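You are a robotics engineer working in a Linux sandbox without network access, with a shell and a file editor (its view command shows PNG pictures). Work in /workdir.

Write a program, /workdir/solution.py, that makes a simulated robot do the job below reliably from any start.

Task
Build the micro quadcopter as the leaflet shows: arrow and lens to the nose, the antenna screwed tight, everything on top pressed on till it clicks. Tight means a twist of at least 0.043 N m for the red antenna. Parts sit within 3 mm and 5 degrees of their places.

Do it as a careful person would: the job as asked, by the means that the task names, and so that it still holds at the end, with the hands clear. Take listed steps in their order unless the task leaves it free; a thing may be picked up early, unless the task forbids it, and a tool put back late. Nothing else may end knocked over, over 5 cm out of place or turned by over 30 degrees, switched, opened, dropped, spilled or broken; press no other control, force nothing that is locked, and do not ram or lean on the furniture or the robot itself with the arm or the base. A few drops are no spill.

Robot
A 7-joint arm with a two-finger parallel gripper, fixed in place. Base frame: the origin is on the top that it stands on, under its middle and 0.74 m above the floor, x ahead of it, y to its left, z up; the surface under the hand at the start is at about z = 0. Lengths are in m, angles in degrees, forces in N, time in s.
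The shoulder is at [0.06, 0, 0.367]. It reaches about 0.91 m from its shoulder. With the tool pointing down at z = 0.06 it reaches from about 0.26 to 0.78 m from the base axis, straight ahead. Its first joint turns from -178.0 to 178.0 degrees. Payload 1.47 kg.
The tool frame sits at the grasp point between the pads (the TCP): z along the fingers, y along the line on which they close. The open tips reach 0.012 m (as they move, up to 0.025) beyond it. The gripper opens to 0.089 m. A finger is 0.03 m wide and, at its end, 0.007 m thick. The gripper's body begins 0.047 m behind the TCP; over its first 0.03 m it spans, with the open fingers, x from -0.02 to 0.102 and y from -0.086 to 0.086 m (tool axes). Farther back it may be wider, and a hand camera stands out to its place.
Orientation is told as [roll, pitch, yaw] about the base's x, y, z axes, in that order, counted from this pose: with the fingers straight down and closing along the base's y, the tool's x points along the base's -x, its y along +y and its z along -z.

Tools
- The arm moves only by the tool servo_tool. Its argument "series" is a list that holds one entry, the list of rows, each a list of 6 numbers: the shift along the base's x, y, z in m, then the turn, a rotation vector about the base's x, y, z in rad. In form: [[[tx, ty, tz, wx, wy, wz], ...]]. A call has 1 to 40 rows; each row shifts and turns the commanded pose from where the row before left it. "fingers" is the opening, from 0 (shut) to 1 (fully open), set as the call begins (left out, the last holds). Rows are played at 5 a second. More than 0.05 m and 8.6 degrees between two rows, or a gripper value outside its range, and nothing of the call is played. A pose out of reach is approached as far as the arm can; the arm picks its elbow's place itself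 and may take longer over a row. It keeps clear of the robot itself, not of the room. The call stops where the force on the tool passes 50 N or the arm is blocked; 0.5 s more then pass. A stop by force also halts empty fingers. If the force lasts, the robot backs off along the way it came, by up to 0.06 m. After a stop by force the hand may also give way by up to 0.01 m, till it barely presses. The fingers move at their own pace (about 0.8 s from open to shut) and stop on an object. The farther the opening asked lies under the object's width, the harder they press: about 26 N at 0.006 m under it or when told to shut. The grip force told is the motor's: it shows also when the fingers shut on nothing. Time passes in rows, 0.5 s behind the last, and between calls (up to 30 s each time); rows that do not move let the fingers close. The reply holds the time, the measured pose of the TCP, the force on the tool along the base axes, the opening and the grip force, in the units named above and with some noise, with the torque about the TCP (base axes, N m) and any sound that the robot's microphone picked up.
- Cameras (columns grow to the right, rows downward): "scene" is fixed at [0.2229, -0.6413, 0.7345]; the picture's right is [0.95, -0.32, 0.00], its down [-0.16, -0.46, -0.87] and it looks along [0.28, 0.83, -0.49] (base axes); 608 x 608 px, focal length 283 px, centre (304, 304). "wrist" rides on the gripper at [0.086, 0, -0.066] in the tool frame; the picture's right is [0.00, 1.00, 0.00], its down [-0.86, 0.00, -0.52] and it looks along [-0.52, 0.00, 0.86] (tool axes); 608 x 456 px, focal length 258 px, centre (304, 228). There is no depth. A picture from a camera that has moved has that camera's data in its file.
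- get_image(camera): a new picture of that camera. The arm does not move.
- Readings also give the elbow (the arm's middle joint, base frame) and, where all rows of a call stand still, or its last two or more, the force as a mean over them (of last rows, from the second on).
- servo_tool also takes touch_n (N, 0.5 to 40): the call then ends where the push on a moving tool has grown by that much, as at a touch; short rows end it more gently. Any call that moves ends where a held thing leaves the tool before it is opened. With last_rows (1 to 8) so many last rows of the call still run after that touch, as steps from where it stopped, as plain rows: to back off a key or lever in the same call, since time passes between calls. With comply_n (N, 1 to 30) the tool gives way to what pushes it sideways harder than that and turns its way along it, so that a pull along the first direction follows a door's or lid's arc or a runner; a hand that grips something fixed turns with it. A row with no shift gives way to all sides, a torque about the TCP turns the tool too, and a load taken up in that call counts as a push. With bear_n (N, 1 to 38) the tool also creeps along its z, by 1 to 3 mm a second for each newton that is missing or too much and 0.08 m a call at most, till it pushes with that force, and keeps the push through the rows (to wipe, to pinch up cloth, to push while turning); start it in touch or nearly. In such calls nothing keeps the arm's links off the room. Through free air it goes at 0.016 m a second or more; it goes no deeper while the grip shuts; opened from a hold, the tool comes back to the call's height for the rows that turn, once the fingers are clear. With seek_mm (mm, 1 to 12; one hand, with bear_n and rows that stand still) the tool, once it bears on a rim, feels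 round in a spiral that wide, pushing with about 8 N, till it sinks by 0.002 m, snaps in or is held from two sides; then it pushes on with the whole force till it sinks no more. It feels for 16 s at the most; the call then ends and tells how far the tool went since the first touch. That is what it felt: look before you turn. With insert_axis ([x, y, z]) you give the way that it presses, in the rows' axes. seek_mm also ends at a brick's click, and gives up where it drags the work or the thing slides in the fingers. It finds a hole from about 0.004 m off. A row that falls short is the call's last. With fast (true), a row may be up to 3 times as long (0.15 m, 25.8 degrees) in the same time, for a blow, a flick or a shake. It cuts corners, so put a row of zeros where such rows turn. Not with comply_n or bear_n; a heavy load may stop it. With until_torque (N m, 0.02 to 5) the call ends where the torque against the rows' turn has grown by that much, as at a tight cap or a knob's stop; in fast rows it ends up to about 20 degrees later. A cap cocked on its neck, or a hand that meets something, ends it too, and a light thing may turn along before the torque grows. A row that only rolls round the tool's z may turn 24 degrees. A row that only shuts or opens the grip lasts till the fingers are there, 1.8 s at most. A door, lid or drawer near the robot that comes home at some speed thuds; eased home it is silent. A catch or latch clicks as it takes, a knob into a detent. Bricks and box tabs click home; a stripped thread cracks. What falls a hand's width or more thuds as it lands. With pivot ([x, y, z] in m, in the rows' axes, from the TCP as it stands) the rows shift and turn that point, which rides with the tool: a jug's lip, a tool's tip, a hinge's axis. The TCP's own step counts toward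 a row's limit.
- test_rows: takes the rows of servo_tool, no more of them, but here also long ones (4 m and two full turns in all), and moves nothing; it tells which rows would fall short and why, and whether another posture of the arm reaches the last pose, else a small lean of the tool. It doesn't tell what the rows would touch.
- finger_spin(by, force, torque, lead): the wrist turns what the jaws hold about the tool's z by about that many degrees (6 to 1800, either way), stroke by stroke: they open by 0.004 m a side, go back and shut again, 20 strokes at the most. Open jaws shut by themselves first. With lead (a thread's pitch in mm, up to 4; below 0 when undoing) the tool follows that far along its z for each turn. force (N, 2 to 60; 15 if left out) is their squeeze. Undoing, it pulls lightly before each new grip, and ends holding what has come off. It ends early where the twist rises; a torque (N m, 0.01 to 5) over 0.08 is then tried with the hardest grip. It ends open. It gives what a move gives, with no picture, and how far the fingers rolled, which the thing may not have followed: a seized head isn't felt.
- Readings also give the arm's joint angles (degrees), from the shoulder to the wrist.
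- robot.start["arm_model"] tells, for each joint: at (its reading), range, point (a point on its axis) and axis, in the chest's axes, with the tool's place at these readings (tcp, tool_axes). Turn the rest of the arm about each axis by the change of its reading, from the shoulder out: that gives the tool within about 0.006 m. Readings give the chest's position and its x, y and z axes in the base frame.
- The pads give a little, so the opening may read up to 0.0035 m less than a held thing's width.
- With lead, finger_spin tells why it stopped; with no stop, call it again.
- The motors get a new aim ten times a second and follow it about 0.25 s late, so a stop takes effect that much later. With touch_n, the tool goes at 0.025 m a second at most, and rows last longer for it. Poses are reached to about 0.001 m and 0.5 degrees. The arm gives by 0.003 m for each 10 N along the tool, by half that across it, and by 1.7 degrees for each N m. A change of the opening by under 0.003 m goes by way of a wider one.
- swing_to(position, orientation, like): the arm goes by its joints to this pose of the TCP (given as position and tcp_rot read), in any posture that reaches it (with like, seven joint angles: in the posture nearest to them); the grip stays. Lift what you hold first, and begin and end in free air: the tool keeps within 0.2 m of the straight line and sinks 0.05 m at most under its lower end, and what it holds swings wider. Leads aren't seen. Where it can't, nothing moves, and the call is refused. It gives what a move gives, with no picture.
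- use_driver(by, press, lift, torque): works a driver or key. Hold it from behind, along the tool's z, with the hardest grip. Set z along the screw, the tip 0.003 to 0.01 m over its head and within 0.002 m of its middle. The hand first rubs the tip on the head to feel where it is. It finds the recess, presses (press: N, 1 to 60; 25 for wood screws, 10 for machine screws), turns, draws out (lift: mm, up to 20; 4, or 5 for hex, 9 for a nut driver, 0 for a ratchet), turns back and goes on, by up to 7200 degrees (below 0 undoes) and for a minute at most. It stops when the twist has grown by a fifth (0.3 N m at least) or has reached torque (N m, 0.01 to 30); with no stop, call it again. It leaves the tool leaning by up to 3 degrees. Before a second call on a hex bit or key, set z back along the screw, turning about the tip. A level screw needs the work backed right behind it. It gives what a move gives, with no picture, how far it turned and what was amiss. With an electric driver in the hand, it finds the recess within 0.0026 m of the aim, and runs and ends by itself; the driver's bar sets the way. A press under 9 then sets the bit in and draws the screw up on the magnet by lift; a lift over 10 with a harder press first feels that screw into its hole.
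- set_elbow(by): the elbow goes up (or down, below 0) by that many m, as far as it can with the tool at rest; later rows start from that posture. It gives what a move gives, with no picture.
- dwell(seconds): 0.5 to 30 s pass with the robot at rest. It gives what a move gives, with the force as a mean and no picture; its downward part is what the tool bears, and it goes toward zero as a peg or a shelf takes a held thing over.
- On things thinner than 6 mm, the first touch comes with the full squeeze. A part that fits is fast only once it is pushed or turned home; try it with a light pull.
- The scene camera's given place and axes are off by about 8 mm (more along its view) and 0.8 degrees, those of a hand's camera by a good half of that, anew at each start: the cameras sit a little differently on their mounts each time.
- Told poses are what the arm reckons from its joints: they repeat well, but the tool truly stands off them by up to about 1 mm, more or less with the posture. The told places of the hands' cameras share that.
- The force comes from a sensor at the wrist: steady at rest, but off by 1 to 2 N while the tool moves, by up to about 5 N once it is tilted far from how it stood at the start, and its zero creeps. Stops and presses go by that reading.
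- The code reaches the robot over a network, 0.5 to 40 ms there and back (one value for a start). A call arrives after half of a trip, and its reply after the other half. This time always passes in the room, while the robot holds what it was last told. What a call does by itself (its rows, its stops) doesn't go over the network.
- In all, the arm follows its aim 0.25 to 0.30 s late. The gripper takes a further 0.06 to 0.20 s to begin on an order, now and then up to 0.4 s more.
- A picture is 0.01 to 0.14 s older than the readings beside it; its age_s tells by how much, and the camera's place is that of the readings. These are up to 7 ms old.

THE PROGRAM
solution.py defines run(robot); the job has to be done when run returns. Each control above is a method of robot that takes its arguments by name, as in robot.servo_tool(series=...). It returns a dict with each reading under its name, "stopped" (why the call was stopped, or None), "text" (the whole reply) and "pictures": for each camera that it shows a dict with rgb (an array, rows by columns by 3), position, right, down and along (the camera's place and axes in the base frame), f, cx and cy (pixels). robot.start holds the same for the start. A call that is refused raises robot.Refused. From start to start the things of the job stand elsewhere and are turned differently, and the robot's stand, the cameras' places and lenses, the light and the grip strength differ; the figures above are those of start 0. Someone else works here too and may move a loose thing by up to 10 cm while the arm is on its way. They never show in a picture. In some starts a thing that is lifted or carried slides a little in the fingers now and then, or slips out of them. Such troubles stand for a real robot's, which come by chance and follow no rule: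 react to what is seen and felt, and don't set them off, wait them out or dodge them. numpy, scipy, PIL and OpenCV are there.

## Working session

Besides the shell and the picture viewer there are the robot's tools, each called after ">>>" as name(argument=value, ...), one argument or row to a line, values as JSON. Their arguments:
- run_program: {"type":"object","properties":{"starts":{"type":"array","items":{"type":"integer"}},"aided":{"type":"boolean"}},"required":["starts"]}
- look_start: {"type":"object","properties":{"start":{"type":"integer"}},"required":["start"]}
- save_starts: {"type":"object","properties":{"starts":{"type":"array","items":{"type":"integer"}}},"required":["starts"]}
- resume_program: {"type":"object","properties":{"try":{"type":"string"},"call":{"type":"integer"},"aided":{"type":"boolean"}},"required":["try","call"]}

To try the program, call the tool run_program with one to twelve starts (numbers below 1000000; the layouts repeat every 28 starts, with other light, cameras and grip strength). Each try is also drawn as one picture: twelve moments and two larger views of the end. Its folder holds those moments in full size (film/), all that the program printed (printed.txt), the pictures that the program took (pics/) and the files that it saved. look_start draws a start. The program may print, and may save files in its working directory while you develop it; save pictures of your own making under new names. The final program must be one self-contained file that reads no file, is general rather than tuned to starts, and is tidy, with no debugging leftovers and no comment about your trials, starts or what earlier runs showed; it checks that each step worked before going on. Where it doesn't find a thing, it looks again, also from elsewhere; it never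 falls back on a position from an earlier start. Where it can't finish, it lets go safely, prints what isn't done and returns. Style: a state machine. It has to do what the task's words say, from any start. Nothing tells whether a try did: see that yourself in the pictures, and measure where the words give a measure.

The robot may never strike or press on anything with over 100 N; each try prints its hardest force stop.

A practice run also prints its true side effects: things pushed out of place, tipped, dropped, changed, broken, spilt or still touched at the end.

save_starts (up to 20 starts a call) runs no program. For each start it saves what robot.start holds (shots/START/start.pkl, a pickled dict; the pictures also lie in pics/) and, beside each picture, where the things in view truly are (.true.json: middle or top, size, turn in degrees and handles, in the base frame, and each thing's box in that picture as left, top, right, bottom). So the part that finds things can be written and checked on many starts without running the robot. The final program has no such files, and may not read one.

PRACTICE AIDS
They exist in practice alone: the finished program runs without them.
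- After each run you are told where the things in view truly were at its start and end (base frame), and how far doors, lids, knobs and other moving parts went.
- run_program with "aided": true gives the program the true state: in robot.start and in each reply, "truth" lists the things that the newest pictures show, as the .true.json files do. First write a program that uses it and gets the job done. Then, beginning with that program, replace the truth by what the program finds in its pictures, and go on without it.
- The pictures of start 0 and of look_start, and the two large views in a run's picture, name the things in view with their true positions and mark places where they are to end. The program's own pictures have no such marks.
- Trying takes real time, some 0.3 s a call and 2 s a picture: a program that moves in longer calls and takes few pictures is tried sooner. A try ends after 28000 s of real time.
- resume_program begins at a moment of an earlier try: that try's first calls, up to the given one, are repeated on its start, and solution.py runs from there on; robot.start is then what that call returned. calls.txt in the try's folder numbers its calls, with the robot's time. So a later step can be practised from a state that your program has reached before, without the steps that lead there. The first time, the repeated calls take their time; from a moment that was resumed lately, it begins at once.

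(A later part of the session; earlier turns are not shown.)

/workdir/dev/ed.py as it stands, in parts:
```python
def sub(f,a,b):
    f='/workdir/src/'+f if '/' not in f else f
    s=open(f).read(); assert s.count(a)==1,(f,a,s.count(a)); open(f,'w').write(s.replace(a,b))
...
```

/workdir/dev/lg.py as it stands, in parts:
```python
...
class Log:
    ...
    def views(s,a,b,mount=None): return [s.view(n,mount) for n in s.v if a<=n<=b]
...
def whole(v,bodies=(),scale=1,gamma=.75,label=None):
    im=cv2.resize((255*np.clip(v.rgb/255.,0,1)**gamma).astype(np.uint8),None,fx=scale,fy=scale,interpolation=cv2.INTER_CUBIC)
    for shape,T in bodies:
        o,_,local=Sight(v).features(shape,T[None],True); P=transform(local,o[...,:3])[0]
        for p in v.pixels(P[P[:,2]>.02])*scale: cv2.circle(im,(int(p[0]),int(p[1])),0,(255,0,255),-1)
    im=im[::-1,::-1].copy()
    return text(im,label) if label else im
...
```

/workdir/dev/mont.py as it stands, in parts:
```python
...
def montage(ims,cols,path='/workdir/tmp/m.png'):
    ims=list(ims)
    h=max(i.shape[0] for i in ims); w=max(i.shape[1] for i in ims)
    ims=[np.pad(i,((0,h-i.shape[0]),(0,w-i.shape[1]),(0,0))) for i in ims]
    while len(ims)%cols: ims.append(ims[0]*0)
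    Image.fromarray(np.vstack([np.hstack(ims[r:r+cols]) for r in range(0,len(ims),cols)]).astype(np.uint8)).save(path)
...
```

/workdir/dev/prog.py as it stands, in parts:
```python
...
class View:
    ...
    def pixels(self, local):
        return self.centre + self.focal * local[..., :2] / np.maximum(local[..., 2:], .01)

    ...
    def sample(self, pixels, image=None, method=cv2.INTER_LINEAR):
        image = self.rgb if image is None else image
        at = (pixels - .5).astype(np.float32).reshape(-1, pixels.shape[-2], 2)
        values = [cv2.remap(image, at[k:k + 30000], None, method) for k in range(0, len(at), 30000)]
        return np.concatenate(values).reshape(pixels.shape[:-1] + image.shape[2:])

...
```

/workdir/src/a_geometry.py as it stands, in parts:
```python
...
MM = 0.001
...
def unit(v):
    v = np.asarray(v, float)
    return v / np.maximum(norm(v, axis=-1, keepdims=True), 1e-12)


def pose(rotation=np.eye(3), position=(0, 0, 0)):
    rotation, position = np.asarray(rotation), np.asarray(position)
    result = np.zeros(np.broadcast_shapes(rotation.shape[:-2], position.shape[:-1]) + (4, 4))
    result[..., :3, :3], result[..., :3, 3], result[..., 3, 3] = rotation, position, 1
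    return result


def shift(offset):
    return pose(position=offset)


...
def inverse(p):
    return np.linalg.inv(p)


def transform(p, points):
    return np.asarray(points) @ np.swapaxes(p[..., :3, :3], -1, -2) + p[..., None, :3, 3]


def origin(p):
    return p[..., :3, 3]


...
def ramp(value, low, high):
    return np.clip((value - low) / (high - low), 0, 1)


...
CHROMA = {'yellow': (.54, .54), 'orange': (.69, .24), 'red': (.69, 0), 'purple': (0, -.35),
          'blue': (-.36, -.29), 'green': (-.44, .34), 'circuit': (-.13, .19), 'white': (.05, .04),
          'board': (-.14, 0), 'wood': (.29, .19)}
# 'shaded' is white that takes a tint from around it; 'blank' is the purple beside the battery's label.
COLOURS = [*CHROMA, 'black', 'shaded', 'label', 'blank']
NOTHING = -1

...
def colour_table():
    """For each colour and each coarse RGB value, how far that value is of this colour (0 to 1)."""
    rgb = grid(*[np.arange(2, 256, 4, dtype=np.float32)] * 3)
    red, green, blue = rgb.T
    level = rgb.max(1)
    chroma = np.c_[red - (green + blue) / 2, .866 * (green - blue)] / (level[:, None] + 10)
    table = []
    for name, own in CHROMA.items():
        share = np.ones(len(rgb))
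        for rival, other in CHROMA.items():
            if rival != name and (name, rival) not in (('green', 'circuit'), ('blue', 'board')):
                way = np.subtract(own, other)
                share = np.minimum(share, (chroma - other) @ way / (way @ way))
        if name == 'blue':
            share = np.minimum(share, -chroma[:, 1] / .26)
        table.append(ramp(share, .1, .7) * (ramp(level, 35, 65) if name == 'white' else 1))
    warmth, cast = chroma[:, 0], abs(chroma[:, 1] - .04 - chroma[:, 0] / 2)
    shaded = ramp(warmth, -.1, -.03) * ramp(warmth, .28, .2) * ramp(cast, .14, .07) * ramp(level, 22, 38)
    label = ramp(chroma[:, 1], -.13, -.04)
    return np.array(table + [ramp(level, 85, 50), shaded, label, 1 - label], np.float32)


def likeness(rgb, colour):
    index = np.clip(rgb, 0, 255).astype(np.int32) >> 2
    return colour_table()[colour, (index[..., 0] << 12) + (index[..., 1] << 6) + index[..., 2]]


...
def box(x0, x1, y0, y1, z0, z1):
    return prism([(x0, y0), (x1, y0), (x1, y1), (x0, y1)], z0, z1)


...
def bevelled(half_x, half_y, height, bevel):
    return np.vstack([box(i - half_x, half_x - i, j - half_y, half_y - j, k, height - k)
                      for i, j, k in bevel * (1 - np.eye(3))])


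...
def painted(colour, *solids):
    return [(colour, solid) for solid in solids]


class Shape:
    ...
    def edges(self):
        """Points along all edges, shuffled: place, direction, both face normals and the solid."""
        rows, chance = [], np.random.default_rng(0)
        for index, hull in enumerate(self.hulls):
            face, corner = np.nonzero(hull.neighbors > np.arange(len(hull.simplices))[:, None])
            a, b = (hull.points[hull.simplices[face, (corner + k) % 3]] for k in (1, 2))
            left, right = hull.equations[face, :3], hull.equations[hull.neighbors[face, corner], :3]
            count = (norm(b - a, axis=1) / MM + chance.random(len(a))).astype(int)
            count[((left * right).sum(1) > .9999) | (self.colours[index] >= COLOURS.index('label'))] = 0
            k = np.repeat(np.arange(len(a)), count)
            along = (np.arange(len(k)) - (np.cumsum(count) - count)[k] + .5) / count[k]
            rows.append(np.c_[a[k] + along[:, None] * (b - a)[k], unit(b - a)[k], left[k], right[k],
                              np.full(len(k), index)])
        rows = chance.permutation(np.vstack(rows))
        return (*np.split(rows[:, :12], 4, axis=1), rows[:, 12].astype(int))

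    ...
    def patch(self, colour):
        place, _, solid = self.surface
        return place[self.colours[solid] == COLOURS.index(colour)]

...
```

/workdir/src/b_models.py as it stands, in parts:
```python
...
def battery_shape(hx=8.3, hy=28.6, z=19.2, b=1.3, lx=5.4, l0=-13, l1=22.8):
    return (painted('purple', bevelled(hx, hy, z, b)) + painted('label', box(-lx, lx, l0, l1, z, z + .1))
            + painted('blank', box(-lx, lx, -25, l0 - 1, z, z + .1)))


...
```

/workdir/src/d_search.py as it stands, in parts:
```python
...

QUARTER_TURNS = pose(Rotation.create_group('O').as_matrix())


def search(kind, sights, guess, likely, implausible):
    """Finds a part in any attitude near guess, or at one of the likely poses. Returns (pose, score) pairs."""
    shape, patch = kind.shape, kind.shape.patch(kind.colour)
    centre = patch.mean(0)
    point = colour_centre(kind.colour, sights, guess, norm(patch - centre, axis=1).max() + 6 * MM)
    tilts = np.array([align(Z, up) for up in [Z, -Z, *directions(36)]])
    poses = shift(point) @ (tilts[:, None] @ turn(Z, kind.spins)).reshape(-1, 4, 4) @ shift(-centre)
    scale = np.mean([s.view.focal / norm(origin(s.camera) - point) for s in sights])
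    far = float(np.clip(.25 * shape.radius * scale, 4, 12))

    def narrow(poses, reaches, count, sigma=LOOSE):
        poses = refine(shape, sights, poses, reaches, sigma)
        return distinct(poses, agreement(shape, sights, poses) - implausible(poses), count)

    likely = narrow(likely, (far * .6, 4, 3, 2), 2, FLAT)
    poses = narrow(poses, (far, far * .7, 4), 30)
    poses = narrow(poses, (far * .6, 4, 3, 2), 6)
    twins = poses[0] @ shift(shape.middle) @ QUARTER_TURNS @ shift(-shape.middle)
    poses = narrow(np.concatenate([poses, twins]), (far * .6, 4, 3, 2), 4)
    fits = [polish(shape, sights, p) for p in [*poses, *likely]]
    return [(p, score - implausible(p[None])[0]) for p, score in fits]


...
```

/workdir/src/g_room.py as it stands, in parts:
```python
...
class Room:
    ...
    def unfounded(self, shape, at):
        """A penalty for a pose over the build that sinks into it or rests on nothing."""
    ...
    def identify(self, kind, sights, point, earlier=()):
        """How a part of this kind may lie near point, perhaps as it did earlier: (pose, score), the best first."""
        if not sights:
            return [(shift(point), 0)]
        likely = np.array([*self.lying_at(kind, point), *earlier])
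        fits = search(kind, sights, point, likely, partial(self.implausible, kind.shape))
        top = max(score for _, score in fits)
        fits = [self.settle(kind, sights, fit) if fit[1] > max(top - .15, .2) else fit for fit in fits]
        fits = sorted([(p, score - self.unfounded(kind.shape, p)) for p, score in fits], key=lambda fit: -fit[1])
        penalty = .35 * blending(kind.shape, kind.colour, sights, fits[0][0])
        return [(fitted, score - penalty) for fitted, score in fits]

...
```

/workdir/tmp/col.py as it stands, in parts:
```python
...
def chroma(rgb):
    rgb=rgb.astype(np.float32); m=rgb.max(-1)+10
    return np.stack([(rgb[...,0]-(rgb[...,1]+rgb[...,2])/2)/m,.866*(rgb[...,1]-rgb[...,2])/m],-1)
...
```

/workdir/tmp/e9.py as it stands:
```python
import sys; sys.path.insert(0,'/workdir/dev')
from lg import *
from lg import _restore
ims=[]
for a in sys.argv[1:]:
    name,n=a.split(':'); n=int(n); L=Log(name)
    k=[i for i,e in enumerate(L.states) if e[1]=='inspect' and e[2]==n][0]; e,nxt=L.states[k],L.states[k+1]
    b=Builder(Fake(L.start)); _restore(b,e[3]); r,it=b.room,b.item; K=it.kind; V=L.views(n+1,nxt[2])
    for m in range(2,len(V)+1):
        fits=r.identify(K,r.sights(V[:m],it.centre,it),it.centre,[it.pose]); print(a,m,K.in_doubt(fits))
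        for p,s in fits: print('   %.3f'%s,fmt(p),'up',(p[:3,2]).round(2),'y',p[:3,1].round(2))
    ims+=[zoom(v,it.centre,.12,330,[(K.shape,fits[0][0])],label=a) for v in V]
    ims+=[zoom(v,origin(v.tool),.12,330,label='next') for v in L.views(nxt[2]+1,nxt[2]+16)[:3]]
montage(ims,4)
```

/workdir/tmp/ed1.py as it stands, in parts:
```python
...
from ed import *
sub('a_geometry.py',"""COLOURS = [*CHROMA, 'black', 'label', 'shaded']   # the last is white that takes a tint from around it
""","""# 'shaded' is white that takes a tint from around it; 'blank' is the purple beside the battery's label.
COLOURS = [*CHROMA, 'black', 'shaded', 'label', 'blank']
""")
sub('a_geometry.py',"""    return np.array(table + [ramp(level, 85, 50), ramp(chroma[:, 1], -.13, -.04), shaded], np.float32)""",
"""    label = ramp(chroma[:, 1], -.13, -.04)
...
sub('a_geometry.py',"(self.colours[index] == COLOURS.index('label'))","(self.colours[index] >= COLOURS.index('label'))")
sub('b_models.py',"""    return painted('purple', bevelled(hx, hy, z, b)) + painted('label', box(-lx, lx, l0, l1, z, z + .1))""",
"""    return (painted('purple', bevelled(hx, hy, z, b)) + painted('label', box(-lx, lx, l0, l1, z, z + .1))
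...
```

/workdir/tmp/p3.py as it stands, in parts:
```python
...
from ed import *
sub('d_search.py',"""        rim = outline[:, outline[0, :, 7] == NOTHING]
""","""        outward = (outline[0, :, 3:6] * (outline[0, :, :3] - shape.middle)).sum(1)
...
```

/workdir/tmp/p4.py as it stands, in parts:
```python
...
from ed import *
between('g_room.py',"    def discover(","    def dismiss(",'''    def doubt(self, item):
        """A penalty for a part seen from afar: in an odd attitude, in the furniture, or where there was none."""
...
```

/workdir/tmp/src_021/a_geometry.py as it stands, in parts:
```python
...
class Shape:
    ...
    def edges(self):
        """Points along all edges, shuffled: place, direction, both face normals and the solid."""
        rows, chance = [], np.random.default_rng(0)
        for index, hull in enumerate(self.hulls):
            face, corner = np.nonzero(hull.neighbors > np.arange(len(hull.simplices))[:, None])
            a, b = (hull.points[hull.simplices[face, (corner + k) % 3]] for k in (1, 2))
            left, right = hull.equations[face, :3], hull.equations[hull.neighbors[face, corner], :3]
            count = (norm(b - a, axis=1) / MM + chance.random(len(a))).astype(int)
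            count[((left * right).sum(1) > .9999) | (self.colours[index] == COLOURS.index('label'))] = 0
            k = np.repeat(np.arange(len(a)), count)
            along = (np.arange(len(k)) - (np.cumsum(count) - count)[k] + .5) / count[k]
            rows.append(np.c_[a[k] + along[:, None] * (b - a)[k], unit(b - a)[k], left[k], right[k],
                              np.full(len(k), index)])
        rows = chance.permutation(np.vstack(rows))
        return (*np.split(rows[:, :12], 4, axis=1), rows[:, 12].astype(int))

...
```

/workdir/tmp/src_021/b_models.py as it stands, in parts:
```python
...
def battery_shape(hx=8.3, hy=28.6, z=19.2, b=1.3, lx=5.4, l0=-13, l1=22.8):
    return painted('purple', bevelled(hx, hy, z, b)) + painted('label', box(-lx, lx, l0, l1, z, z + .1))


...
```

```bash
cd /workdir && cat > tmp/ed2.py <<'E'
import sys; sys.path.insert(0,'/workdir/dev')
from ed import *
sub('a_geometry.py',"""# 'shaded' is white that takes a tint from around it; 'blank' is the purple beside the battery's label.
COLOURS = [*CHROMA, 'black', 'shaded', 'label', 'blank']
""","""COLOURS = [*CHROMA, 'black', 'label', 'shaded']   # the last is white that takes a tint from around it
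""")
sub('a_geometry.py',"""    label = ramp(chroma[:, 1], -.13, -.04)
    return np.array(table + [ramp(level, 85, 50), shaded, label, 1 - label], np.float32)""",
"""    return np.array(table + [ramp(level, 85, 50), ramp(chroma[:, 1], -.13, -.04), shaded], np.float32)""")
sub('a_geometry.py',"(self.colours[index] >= COLOURS.index('label'))","(self.colours[index] == COLOURS.index('label'))")
sub('b_models.py',"""    return (painted('purple', bevelled(hx, hy, z, b)) + painted('label', box(-lx, lx, l0, l1, z, z + .1))
            + painted('blank', box(-lx, lx, -25, l0 - 1, z, z + .1)))""",
"""    return painted('purple', bevelled(hx, hy, z, b)) + painted('label', box(-lx, lx, l0, l1, z, z + .1))""")
sub('d_search.py',"""QUARTER_TURNS = pose(Rotation.create_group('O').as_matrix())

""","""def turns_about_middle(shape, group):
    return shift(shape.middle) @ pose(Rotation.create_group(group).as_matrix()) @ shift(-shape.middle)


def read_label(shape, sights, fits):
    \"\"\"Tells the half turns of a labelled box apart, by how its label stands out from the blank end of that face.\"\"\"
    label = shape.patch('label')
    if not len(label):
        return fits
    blank = label[label[:, 1] > MM - label[:, 1].min()] * (1, -1, 1)

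    def evidence(at):
        total = weight = 0
        for sight in sights:
            view, local = sight.view, inverse(sight.camera) @ at
            facing = max(unit(origin(inverse(local)) - label.mean(0))[2], 0)
            inside, beside = (likeness(view.sample(view.pixels(transform(local, points))), COLOURS.index('label'))
                              for points in (label, blank))
            total, weight = total + facing ** 2 * (inside.mean() - beside.mean() - .3), weight + facing ** 2
        return total / max(weight, .5)

    return [(at, score + .3 * evidence(at)) for p, score in fits for at in p @ turns_about_middle(shape, 'D2')]

""")
sub('d_search.py',"twins = poses[0] @ shift(shape.middle) @ QUARTER_TURNS @ shift(-shape.middle)","twins = poses[0] @ turns_about_middle(shape, 'O')")
sub('g_room.py',"""        fits = sorted([(p, score - self.unfounded(kind.shape, p)) for p, score in fits], key=lambda fit: -fit[1])
""","""        fits = read_label(kind.shape, sights, [(p, score - self.unfounded(kind.shape, p)) for p, score in fits])
        fits.sort(key=lambda fit: -fit[1])
""")
E
python tmp/ed2.py && ./build.sh && sed -i 's/for p,s in fits: print/for p,s in fits[:1]+[f for f in fits if apart(f[0],fits[0][0])[1]>25][:1]: print/' tmp/e9.py && python tmp/e9.py 021_start17:232 021_start9:116 021_start17:336 020_start3:140 020_start7:122
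```

```text
021_start17:232 2 False
   0.726 (697.4,123.3,8.3) tilt 90.0 yaw -175.0 up [ 0.31 -0.95  0.  ] y [-0.95 -0.31 -0.  ]
   0.634 (703.3,104.9,8.3) tilt 90.0 yaw 5.0 up [-0.31  0.95 -0.  ] y [-0.95 -0.31 -0.  ]
021_start17:232 3 False
   0.733 (697.6,123.6,8.3) tilt 90.0 yaw -174.0 up [ 0.3  -0.95  0.  ] y [-0.95 -0.3  -0.  ]
   0.639 (703.3,105.2,8.3) tilt 90.0 yaw -174.0 up [-0.3   0.95 -0.  ] y [0.95 0.3  0.  ]
021_start17:232 4 False
   0.725 (697.6,123.4,8.3) tilt 90.0 yaw -147.0 up [ 0.3  -0.95 -0.  ] y [-0.95 -0.3  -0.  ]
   0.620 (703.4,105.0,8.3) tilt 90.0 yaw -147.0 up [-0.3   0.95  0.  ] y [0.95 0.3  0.  ]
021_start9:116 2 False
   0.855 (555.4,189.0,18.8) tilt 0.3 yaw 84.6 up [-0.01 -0.    1.  ] y [-1.    0.09 -0.01]
   0.693 (555.3,189.0,38.1) tilt 179.7 yaw 84.6 up [ 0.01  0.   -1.  ] y [ 1.   -0.09  0.01]
021_start9:116 3 False
   0.835 (555.3,188.8,18.0) tilt 0.0 yaw 84.2 up [-0.  0.  1.] y [-0.99  0.1  -0.  ]
   0.685 (555.3,188.8,37.3) tilt 180.0 yaw 84.2 up [ 0. -0. -1.] y [ 0.99 -0.1   0.  ]
021_start9:116 4 False
   0.835 (555.2,188.9,18.0) tilt 0.0 yaw 84.4 up [-0. -0.  1.] y [-1.   0.1 -0. ]
   0.681 (555.2,188.9,37.3) tilt 180.0 yaw 84.4 up [ 0.  0. -1.] y [ 1.  -0.1  0. ]
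021_start17:336 2 True
   0.796 (586.0,220.6,37.3) tilt 180.0 yaw -157.8 up [-0.  0. -1.] y [-0.38  0.93  0.  ]
   0.796 (586.0,220.6,37.3) tilt 180.0 yaw 22.2 up [-0.  0. -1.] y [ 0.38 -0.93 -0.  ]
021_start17:336 3 True
   0.804 (586.0,220.6,37.3) tilt 180.0 yaw -157.7 up [-0.  0. -1.] y [-0.38  0.93  0.  ]
   0.804 (586.0,220.6,37.3) tilt 180.0 yaw 22.3 up [-0.  0. -1.] y [ 0.38 -0.93 -0.  ]
021_start17:336 4 True
   0.809 (586.0,220.6,37.3) tilt 180.0 yaw -157.7 up [-0.  0. -1.] y [-0.38  0.92  0.  ]
   0.809 (586.0,220.6,37.3) tilt 180.0 yaw 22.3 up [-0.  0. -1.] y [ 0.38 -0.92 -0.  ]
020_start3:140 2 False
   0.703 (319.1,-131.0,-0.0) tilt 0.0 yaw 145.8 up [-0. -0.  1.] y [-0.56 -0.83 -0.  ]
   0.545 (319.1,-131.0,19.3) tilt 180.0 yaw 145.8 up [ 0.  0. -1.] y [0.56 0.83 0.  ]
020_start3:140 3 False
   0.705 (317.7,-130.2,-0.4) tilt 5.2 yaw 145.8 up [ 0.08 -0.05  1.  ] y [-0.56 -0.83  0.01]
   0.562 (319.2,-131.1,18.8) tilt 174.8 yaw 145.8 up [-0.08  0.05 -1.  ] y [ 0.56  0.83 -0.01]
020_start7:122 2 False
   0.774 (666.5,167.9,18.0) tilt 0.0 yaw 176.5 up [0. 0. 1.] y [-0.06 -1.    0.  ]
   0.615 (666.5,167.9,37.3) tilt 180.0 yaw 176.5 up [-0. -0. -1.] y [ 0.06  1.   -0.  ]
020_start7:122 3 False
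   0.792 (666.6,167.9,18.0) tilt 0.0 yaw 176.5 up [-0. -0.  1.] y [-0.06 -1.   -0.  ]
   0.640 (666.6,167.9,37.3) tilt 180.0 yaw 176.5 up [ 0.  0. -1.] y [0.06 1.   0.  ]
020_start7:122 4 False
   0.786 (666.5,168.0,18.0) tilt 0.0 yaw 176.6 up [-0. -0.  1.] y [-0.06 -1.   -0.  ]
   0.636 (666.5,168.0,37.3) tilt 180.0 yaw 176.6 up [ 0.  0. -1.] y [0.06 1.   0.  ]
```

```bash
cd /workdir && grep -n "^==\|!!\|grip_for\|hold moved" runs/021_start4/trace.txt | tail -60 | cut -c1-200; cat runs/021_start4/printed.txt
```

```text
43:  grip_for 0.6s direct=False w=32.6 open=48.6 lean=30 slant=30 heading=29 at=[-0.3  0.  29.5]
52:  hold moved 0.74 turned 0.4 score 0.28 part (776.5,353.7,39.3) tilt 0.3 yaw 55.9
53:== set_down #43 t=77.9 tries=0 built=0 flight controller (776.2,353.7,-0.0) tilt 0.0 yaw 55.5 score 0.66
56:  hold moved 0.10 turned 0.1 score 0.37 part (585.5,219.5,43.1) tilt 0.2 yaw 79.5
61:== inspect #50 t=87.5 tries=1 built=0 flight controller (585.4,219.4,17.0) tilt 0.3 yaw 80.0 score 0.66
67:== grip #57 t=96.0 tries=1 built=0 flight controller (585.7,219.6,18.0) tilt 0.0 yaw 79.9 score 0.65
68:  grip_for 0.2s direct=True w=32.6 open=48.6 lean=0 slant=0 heading=-33 at=[-0. -0. 26.]
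77:  hold moved 0.57 turned 0.2 score 0.46 part (585.4,219.4,59.6) tilt 0.1 yaw 79.7
78:== seat #66 t=105.5 tries=1 built=0 flight controller (585.6,219.5,18.0) tilt 0.0 yaw 79.9 score 0.65
81:  hold moved 0.15 turned 0.1 score 0.47 part (425.1,279.3,58.8) tilt 0.2 yaw -0.0
96:== check #81 t=122.8 tries=1 built=0 flight controller (425.6,279.1,37.8) tilt 0.3 yaw -0.0 score 0.65
99:== choose #82 t=122.8 tries=0 built=1 
100:== inspect #82 t=122.8 tries=0 built=1 camera (642.2,317.9,18.0) tilt 0.0 yaw -141.9 score 0.88
106:== grip #89 t=132.2 tries=0 built=1 camera (642.3,317.8,18.0) tilt 0.0 yaw -141.7 score 0.76
107:  grip_for 0.1s direct=True w=18.6 open=34.6 lean=0 slant=0 heading=-80 at=[-0.  0. 32.]
117:  hold moved 0.40 turned 0.8 score 0.67 part (641.8,317.8,58.2) tilt 0.4 yaw -142.2
118:== seat #99 t=145.6 tries=0 built=1 camera (642.4,317.9,18.0) tilt 0.0 yaw -141.5 score 0.76
121:  hold moved 0.25 turned 1.1 score 0.69 part (425.6,233.7,54.2) tilt 1.0 yaw 0.3
129:== check #107 t=156.5 tries=0 built=1 camera (425.1,233.6,37.8) tilt 0.3 yaw -0.4 score 0.76
132:== choose #108 t=156.5 tries=0 built=2 
133:== inspect #108 t=156.5 tries=0 built=2 cover (686.6,428.4,10.0) tilt 32.0 yaw 110.8 score 0.71
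138:== grip #114 t=164.1 tries=0 built=2 cover (688.8,429.3,5.6) tilt 30.2 yaw -75.0 score 0.71
139:  grip_for 0.8s direct=False w=62.8 open=80.8 lean=53 slant=81 heading=61 at=[13.  -6.9 32.9]
148:  !! grip: the fingers missed the cover
149:== choose #123 t=179.8 tries=1 built=2 cover (688.7,429.2,5.5) tilt 30.0 yaw -74.8 score 0.71
150:== inspect #123 t=179.8 tries=1 built=2 cover (688.7,429.2,5.5) tilt 30.0 yaw -74.8 score 0.71
157:== grip #131 t=192.2 tries=1 built=2 cover (688.3,428.8,6.3) tilt 30.2 yaw -75.0 score 0.71
158:  grip_for 0.8s direct=False w=62.8 open=80.8 lean=62 slant=90 heading=59 at=[13.  -6.9 30.5]
168:  !! grip: the fingers missed the cover
169:== choose #141 t=208.8 tries=2 built=2 cover (688.0,428.8,5.9) tilt 30.7 yaw -74.6 score 0.71
170:== inspect #141 t=208.8 tries=2 built=2 cover (688.0,428.8,5.9) tilt 30.7 yaw -74.6 score 0.71
177:== grip #149 t=221.2 tries=2 built=2 cover (687.5,430.0,5.9) tilt 30.0 yaw 105.3 score 0.70
178:  grip_for 0.8s direct=False w=62.8 open=80.8 lean=62 slant=90 heading=59 at=[-15.    6.9  30.5]
188:  !! grip: the fingers missed the cover
189:== choose #159 t=238.0 tries=3 built=2 cover (687.1,430.6,5.3) tilt 29.3 yaw 105.3 score 0.70
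190:== inspect #159 t=238.0 tries=3 built=2 cover (687.1,430.6,5.3) tilt 29.3 yaw 105.3 score 0.70
197:== grip #167 t=250.6 tries=3 built=2 cover (686.1,429.7,6.6) tilt 30.3 yaw -73.6 score 0.69
198:  grip_for 0.8s direct=False w=62.8 open=88.8 lean=62 slant=90 heading=60 at=[17.  -6.9 30.5]
207:  !! grip: the fingers missed the cover
208:== choose #176 t=266.2 tries=4 built=2 cover (685.9,429.7,6.4) tilt 30.0 yaw -73.5 score 0.69
209:== inspect #176 t=266.2 tries=4 built=2 cover (685.9,429.7,6.4) tilt 30.0 yaw -73.5 score 0.69
216:== grip #184 t=278.6 tries=4 built=2 cover (690.0,433.0,6.3) tilt 29.9 yaw -72.9 score 0.70
217:  grip_for 0.8s direct=False w=62.8 open=80.8 lean=44 slant=71 heading=65 at=[12.  -6.9 31.3]
227:  !! grip: the fingers missed the cover
228:== choose #194 t=295.1 tries=5 built=2 cover (689.8,433.2,5.8) tilt 29.9 yaw -72.8 score 0.70
229:== inspect #194 t=295.1 tries=5 built=2 cover (689.8,433.2,5.8) tilt 29.9 yaw -72.8 score 0.70
234:== grip #200 t=304.5 tries=5 built=2 cover (693.3,436.1,6.1) tilt 30.1 yaw 110.4 score 0.71
235:  grip_for 0.8s direct=False w=62.8 open=80.8 lean=36 slant=62 heading=-110 at=[-9.7  6.9 37.6]
245:  !! grip: the fingers missed the cover
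246:== choose #210 t=318.1 tries=6 built=2 cover (693.0,436.6,5.2) tilt 29.7 yaw 110.6 score 0.71
247:== inspect #210 t=318.1 tries=6 built=2 cover (693.0,436.6,5.2) tilt 29.7 yaw 110.6 score 0.71
252:== grip #216 t=325.0 tries=6 built=2 cover (716.7,439.9,-0.0) tilt 0.0 yaw -90.6 score 0.77
253:  grip_for 0.7s direct=False w=38.4 open=64.4 lean=28 slant=28 heading=-30 at=[ 8.2 12.6 37.4]
262:  !! grip: the fingers missed the cover
263:== choose #225 t=339.8 tries=7 built=2 cover (716.7,440.0,-0.0) tilt 0.0 yaw -90.7 score 0.77
264:== inspect #225 t=339.8 tries=7 built=2 cover (716.7,440.0,-0.0) tilt 0.0 yaw -90.7 score 0.77
269:== grip #231 t=345.7 tries=7 built=2 cover (717.1,442.0,0.0) tilt 0.0 yaw -87.5 score 0.72
270:  grip_for 0.8s direct=False w=38.4 open=64.4 lean=28 slant=28 heading=-27 at=[ 8.2 12.6 37.4]
279:  !! grip: the fingers missed the cover
280:== finish #240 t=358.7 tries=8 built=2 cover (717.0,441.9,0.0) tilt 0.0 yaw -87.6 score 0.72
GRIP: the fingers missed the cover
GRIP: the fingers missed the cover
GRIP: the fingers missed the cover
GRIP: the fingers missed the cover
GRIP: the fingers missed the cover
GRIP: the fingers missed the cover
GRIP: the fingers missed the cover
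GRIP: the fingers missed the cover
Not done: cover, battery, antenna, duct, duct, duct, duct, orange propeller, green propeller, green propeller, orange propeller.
clock 362.3 calls 242 cpu 44 rss 201
```

```bash
cd /workdir && sed -n '133,150p;252,280p' runs/021_start4/trace.txt | cut -c1-230; cat > tmp/f3.py <<'E'
import sys; sys.path.insert(0,'/workdir/dev')
from lg import *
L=Log('021_start4')
ims=[whole(v) for v in L.views(109,123)[:3]+L.views(211,225)[:3]]
montage(ims,3)
E
python tmp/f3.py
```

```text
== inspect #108 t=156.5 tries=0 built=2 cover (686.6,428.4,10.0) tilt 32.0 yaw 110.8 score 0.71
  #110 t=161.2 servo_tool 20 {'fingers': 1.0} p=[0.668, 0.4198, 0.0976] rot=[-15.7, 12.8, 163.2] F=[0.1, -0.7, 0.1] w=0.0888 g=0.0 j=[37, 58, -3, 74, 5, 28, 47]
  #111 image
  #113 t=164.1 servo_tool 11 {'fingers': 1.0} p=[0.667, 0.4176, 0.0968] rot=[-19.6, 3.8, 134.3] F=[-0.2, -0.2, -0.1] w=0.0888 g=0.0 j=[41, 58, -9, 74, 13, 28, 72]
  #114 image
== grip #114 t=164.1 tries=0 built=2 cover (688.8,429.3,5.6) tilt 30.2 yaw -75.0 score 0.71
  grip_for 0.8s direct=False w=62.8 open=80.8 lean=53 slant=81 heading=61 at=[13.  -6.9 32.9]
  #115 t=166.4 servo_tool 1 {'fingers': 0.909} p=[0.6669, 0.4176, 0.0968] rot=[-19.6, 3.8, 134.3] F=[0.0, -0.2, -0.2] w=0.0808 g=0.1 j=[41, 58, -9, 74, 13, 28, 72]
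  #117 t=173.3 servo_tool 31 {} p=[0.676, 0.4013, 0.0645] rot=[20.0, 49.7, -74.8] F=[0.0, -0.4, 0.0] w=0.0808 g=0.0 j=[-14, 89, 60, 78, -26, 17, -82]
  #118 image
  confirm True (688.7,429.2,5.5) tilt 30.0 yaw -74.8
  #120 t=175.6 servo_tool 8 {'touch_n': 4} p=[0.6809, 0.4319, 0.0404] rot=[19.9, 49.7, -74.9] F=[0.1, -0.4, -0.1] w=0.0808 g=0.1 j=[-7, 94, 60, 68, -25, 19, -84]
  #121 t=177.3 servo_tool 1 {'fingers': 0.0} p=[0.681, 0.4319, 0.0406] rot=[20.0, 49.7, -74.9] F=[0.0, -0.2, 0.0] w=0.0664 g=22.3 j=[-7, 94, 60, 68, -25, 18, -84]
  #122 t=178.4 servo_tool 1 {'fingers': 0.909} p=[0.681, 0.4319, 0.0405] rot=[20.0, 49.7, -74.9] F=[0.0, -0.4, 0.0] w=0.0812 g=0.1 j=[-7, 94, 60, 68, -25, 18, -84]
  #123 t=179.8 servo_tool 4 {} p=[0.6743, 0.4009, 0.0644] rot=[20.0, 49.7, -74.9] F=[0.0, -0.4, 0.1] w=0.0812 g=0.0 j=[-14, 89, 60, 79, -26, 17, -82]
  !! grip: the fingers missed the cover
== choose #123 t=179.8 tries=1 built=2 cover (688.7,429.2,5.5) tilt 30.0 yaw -74.8 score 0.71
== inspect #123 t=179.8 tries=1 built=2 cover (688.7,429.2,5.5) tilt 30.0 yaw -74.8 score 0.71
== grip #216 t=325.0 tries=6 built=2 cover (716.7,439.9,-0.0) tilt 0.0 yaw -90.6 score 0.77
  grip_for 0.7s direct=False w=38.4 open=64.4 lean=28 slant=28 heading=-30 at=[ 8.2 12.6 37.4]
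  #217 t=327.3 servo_tool 1 {'fingers': 0.724} p=[0.6707, 0.424, 0.0922] rot=[-19.7, 3.5, 134.5] F=[0.4, -0.2, 0.1] w=0.0648 g=0.1 j=[48, 62, -20, 70, 30, 32, 64]
  #219 t=331.7 servo_tool 15 {} p=[0.7315, 0.419, 0.0769] rot=[-20.2, 20.0, 179.1] F=[0.1, -0.3, 0.0] w=0.0648 g=0.0 j=[33, 71, -3, 56, 21, 26, 13]
  #220 image
  confirm True (716.7,440.0,-0.0) tilt 0.0 yaw -90.7
  #222 t=335.0 servo_tool 9 {'touch_n': 4} p=[0.729, 0.431, 0.0368] rot=[-20.2, 20.0, 179.1] F=[0.3, -0.3, 0.5] w=0.0648 g=0.2 j=[34, 80, -3, 48, 20, 26, 15]
  #223 t=336.9 servo_tool 1 {'fingers': 0.0} p=[0.7299, 0.4314, 0.0403] rot=[-19.9, 20.2, 179.2] F=[0.4, -0.6, 3.2] w=0.0336 g=22.0 j=[34, 79, -4, 48, 20, 27, 15]
  #224 t=338.3 servo_tool 1 {'fingers': 0.724} p=[0.7286, 0.4305, 0.0367] rot=[-19.9, 20.2, 179.2] F=[0.2, -0.2, -0.1] w=0.0644 g=0.2 j=[34, 79, -3, 48, 20, 26, 15]
  #225 t=339.8 servo_tool 5 {} p=[0.7303, 0.4183, 0.0745] rot=[-19.9, 20.2, 179.2] F=[0.2, -0.3, -0.2] w=0.0644 g=0.0 j=[33, 71, -3, 57, 20, 26, 13]
  !! grip: the fingers missed the cover
== choose #225 t=339.8 tries=7 built=2 cover (716.7,440.0,-0.0) tilt 0.0 yaw -90.7 score 0.77
== inspect #225 t=339.8 tries=7 built=2 cover (716.7,440.0,-0.0) tilt 0.0 yaw -90.7 score 0.77
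  #227 t=342.2 servo_tool 9 {'fingers': 1.0} p=[0.6963, 0.4238, 0.0895] rot=[-11.2, 16.7, 178.5] F=[0.2, -0.4, -0.1] w=0.0888 g=0.1 j=[42, 67, -14, 61, 20, 34, 24]
  #228 image
  #230 t=345.7 servo_tool 13 {'fingers': 1.0} p=[0.6959, 0.4221, 0.0885] rot=[-19.7, 3.6, 134.3] F=[0.2, -0.5, -0.3] w=0.0888 g=0.1 j=[46, 68, -21, 61, 30, 36, 64]
  #231 image
== grip #231 t=345.7 tries=7 built=2 cover (717.1,442.0,0.0) tilt 0.0 yaw -87.5 score 0.72
  grip_for 0.8s direct=False w=38.4 open=64.4 lean=28 slant=28 heading=-27 at=[ 8.2 12.6 37.4]
  #232 t=348.0 servo_tool 1 {'fingers': 0.724} p=[0.6959, 0.4223, 0.0887] rot=[-19.7, 3.6, 134.3] F=[0.3, -0.3, -0.3] w=0.064 g=0.1 j=[46, 68, -21, 61, 30, 36, 64]
  #234 t=351.8 servo_tool 15 {} p=[0.7323, 0.4208, 0.0752] rot=[-20.1, 20.1, -177.4] F=[0.3, -0.5, -0.2] w=0.064 g=0.2 j=[32, 73, -2, 54, 22, 28, 8]
  #235 image
  confirm True (717.0,441.9,0.0) tilt 0.0 yaw -87.6
  #237 t=354.3 servo_tool 9 {'touch_n': 4} p=[0.7306, 0.4335, 0.0376] rot=[-20.1, 20.1, -177.3] F=[0.6, -0.1, 0.0] w=0.064 g=0.0 j=[33, 81, -2, 45, 21, 29, 10]
  #238 t=356.2 servo_tool 1 {'fingers': 0.0} p=[0.7314, 0.4344, 0.0408] rot=[-20.3, 20.2, -177.4] F=[-0.9, -0.7, 2.8] w=0.0332 g=21.4 j=[33, 81, -2, 45, 21, 29, 10]
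  #239 t=357.3 servo_tool 1 {'fingers': 0.724} p=[0.7299, 0.4337, 0.0367] rot=[-19.8, 20.1, -177.2] F=[0.0, -0.1, -0.2] w=0.0648 g=0.2 j=[33, 81, -3, 44, 21, 29, 11]
  #240 t=358.7 servo_tool 4 {} p=[0.7324, 0.4205, 0.0754] rot=[-20.0, 19.8, -177.8] F=[-0.2, -0.8, -0.5] w=0.0648 g=0.1 j=[32, 73, -2, 54, 22, 29, 9]
  !! grip: the fingers missed the cover
== finish #240 t=358.7 tries=8 built=2 cover (717.0,441.9,0.0) tilt 0.0 yaw -87.6 score 0.72
```

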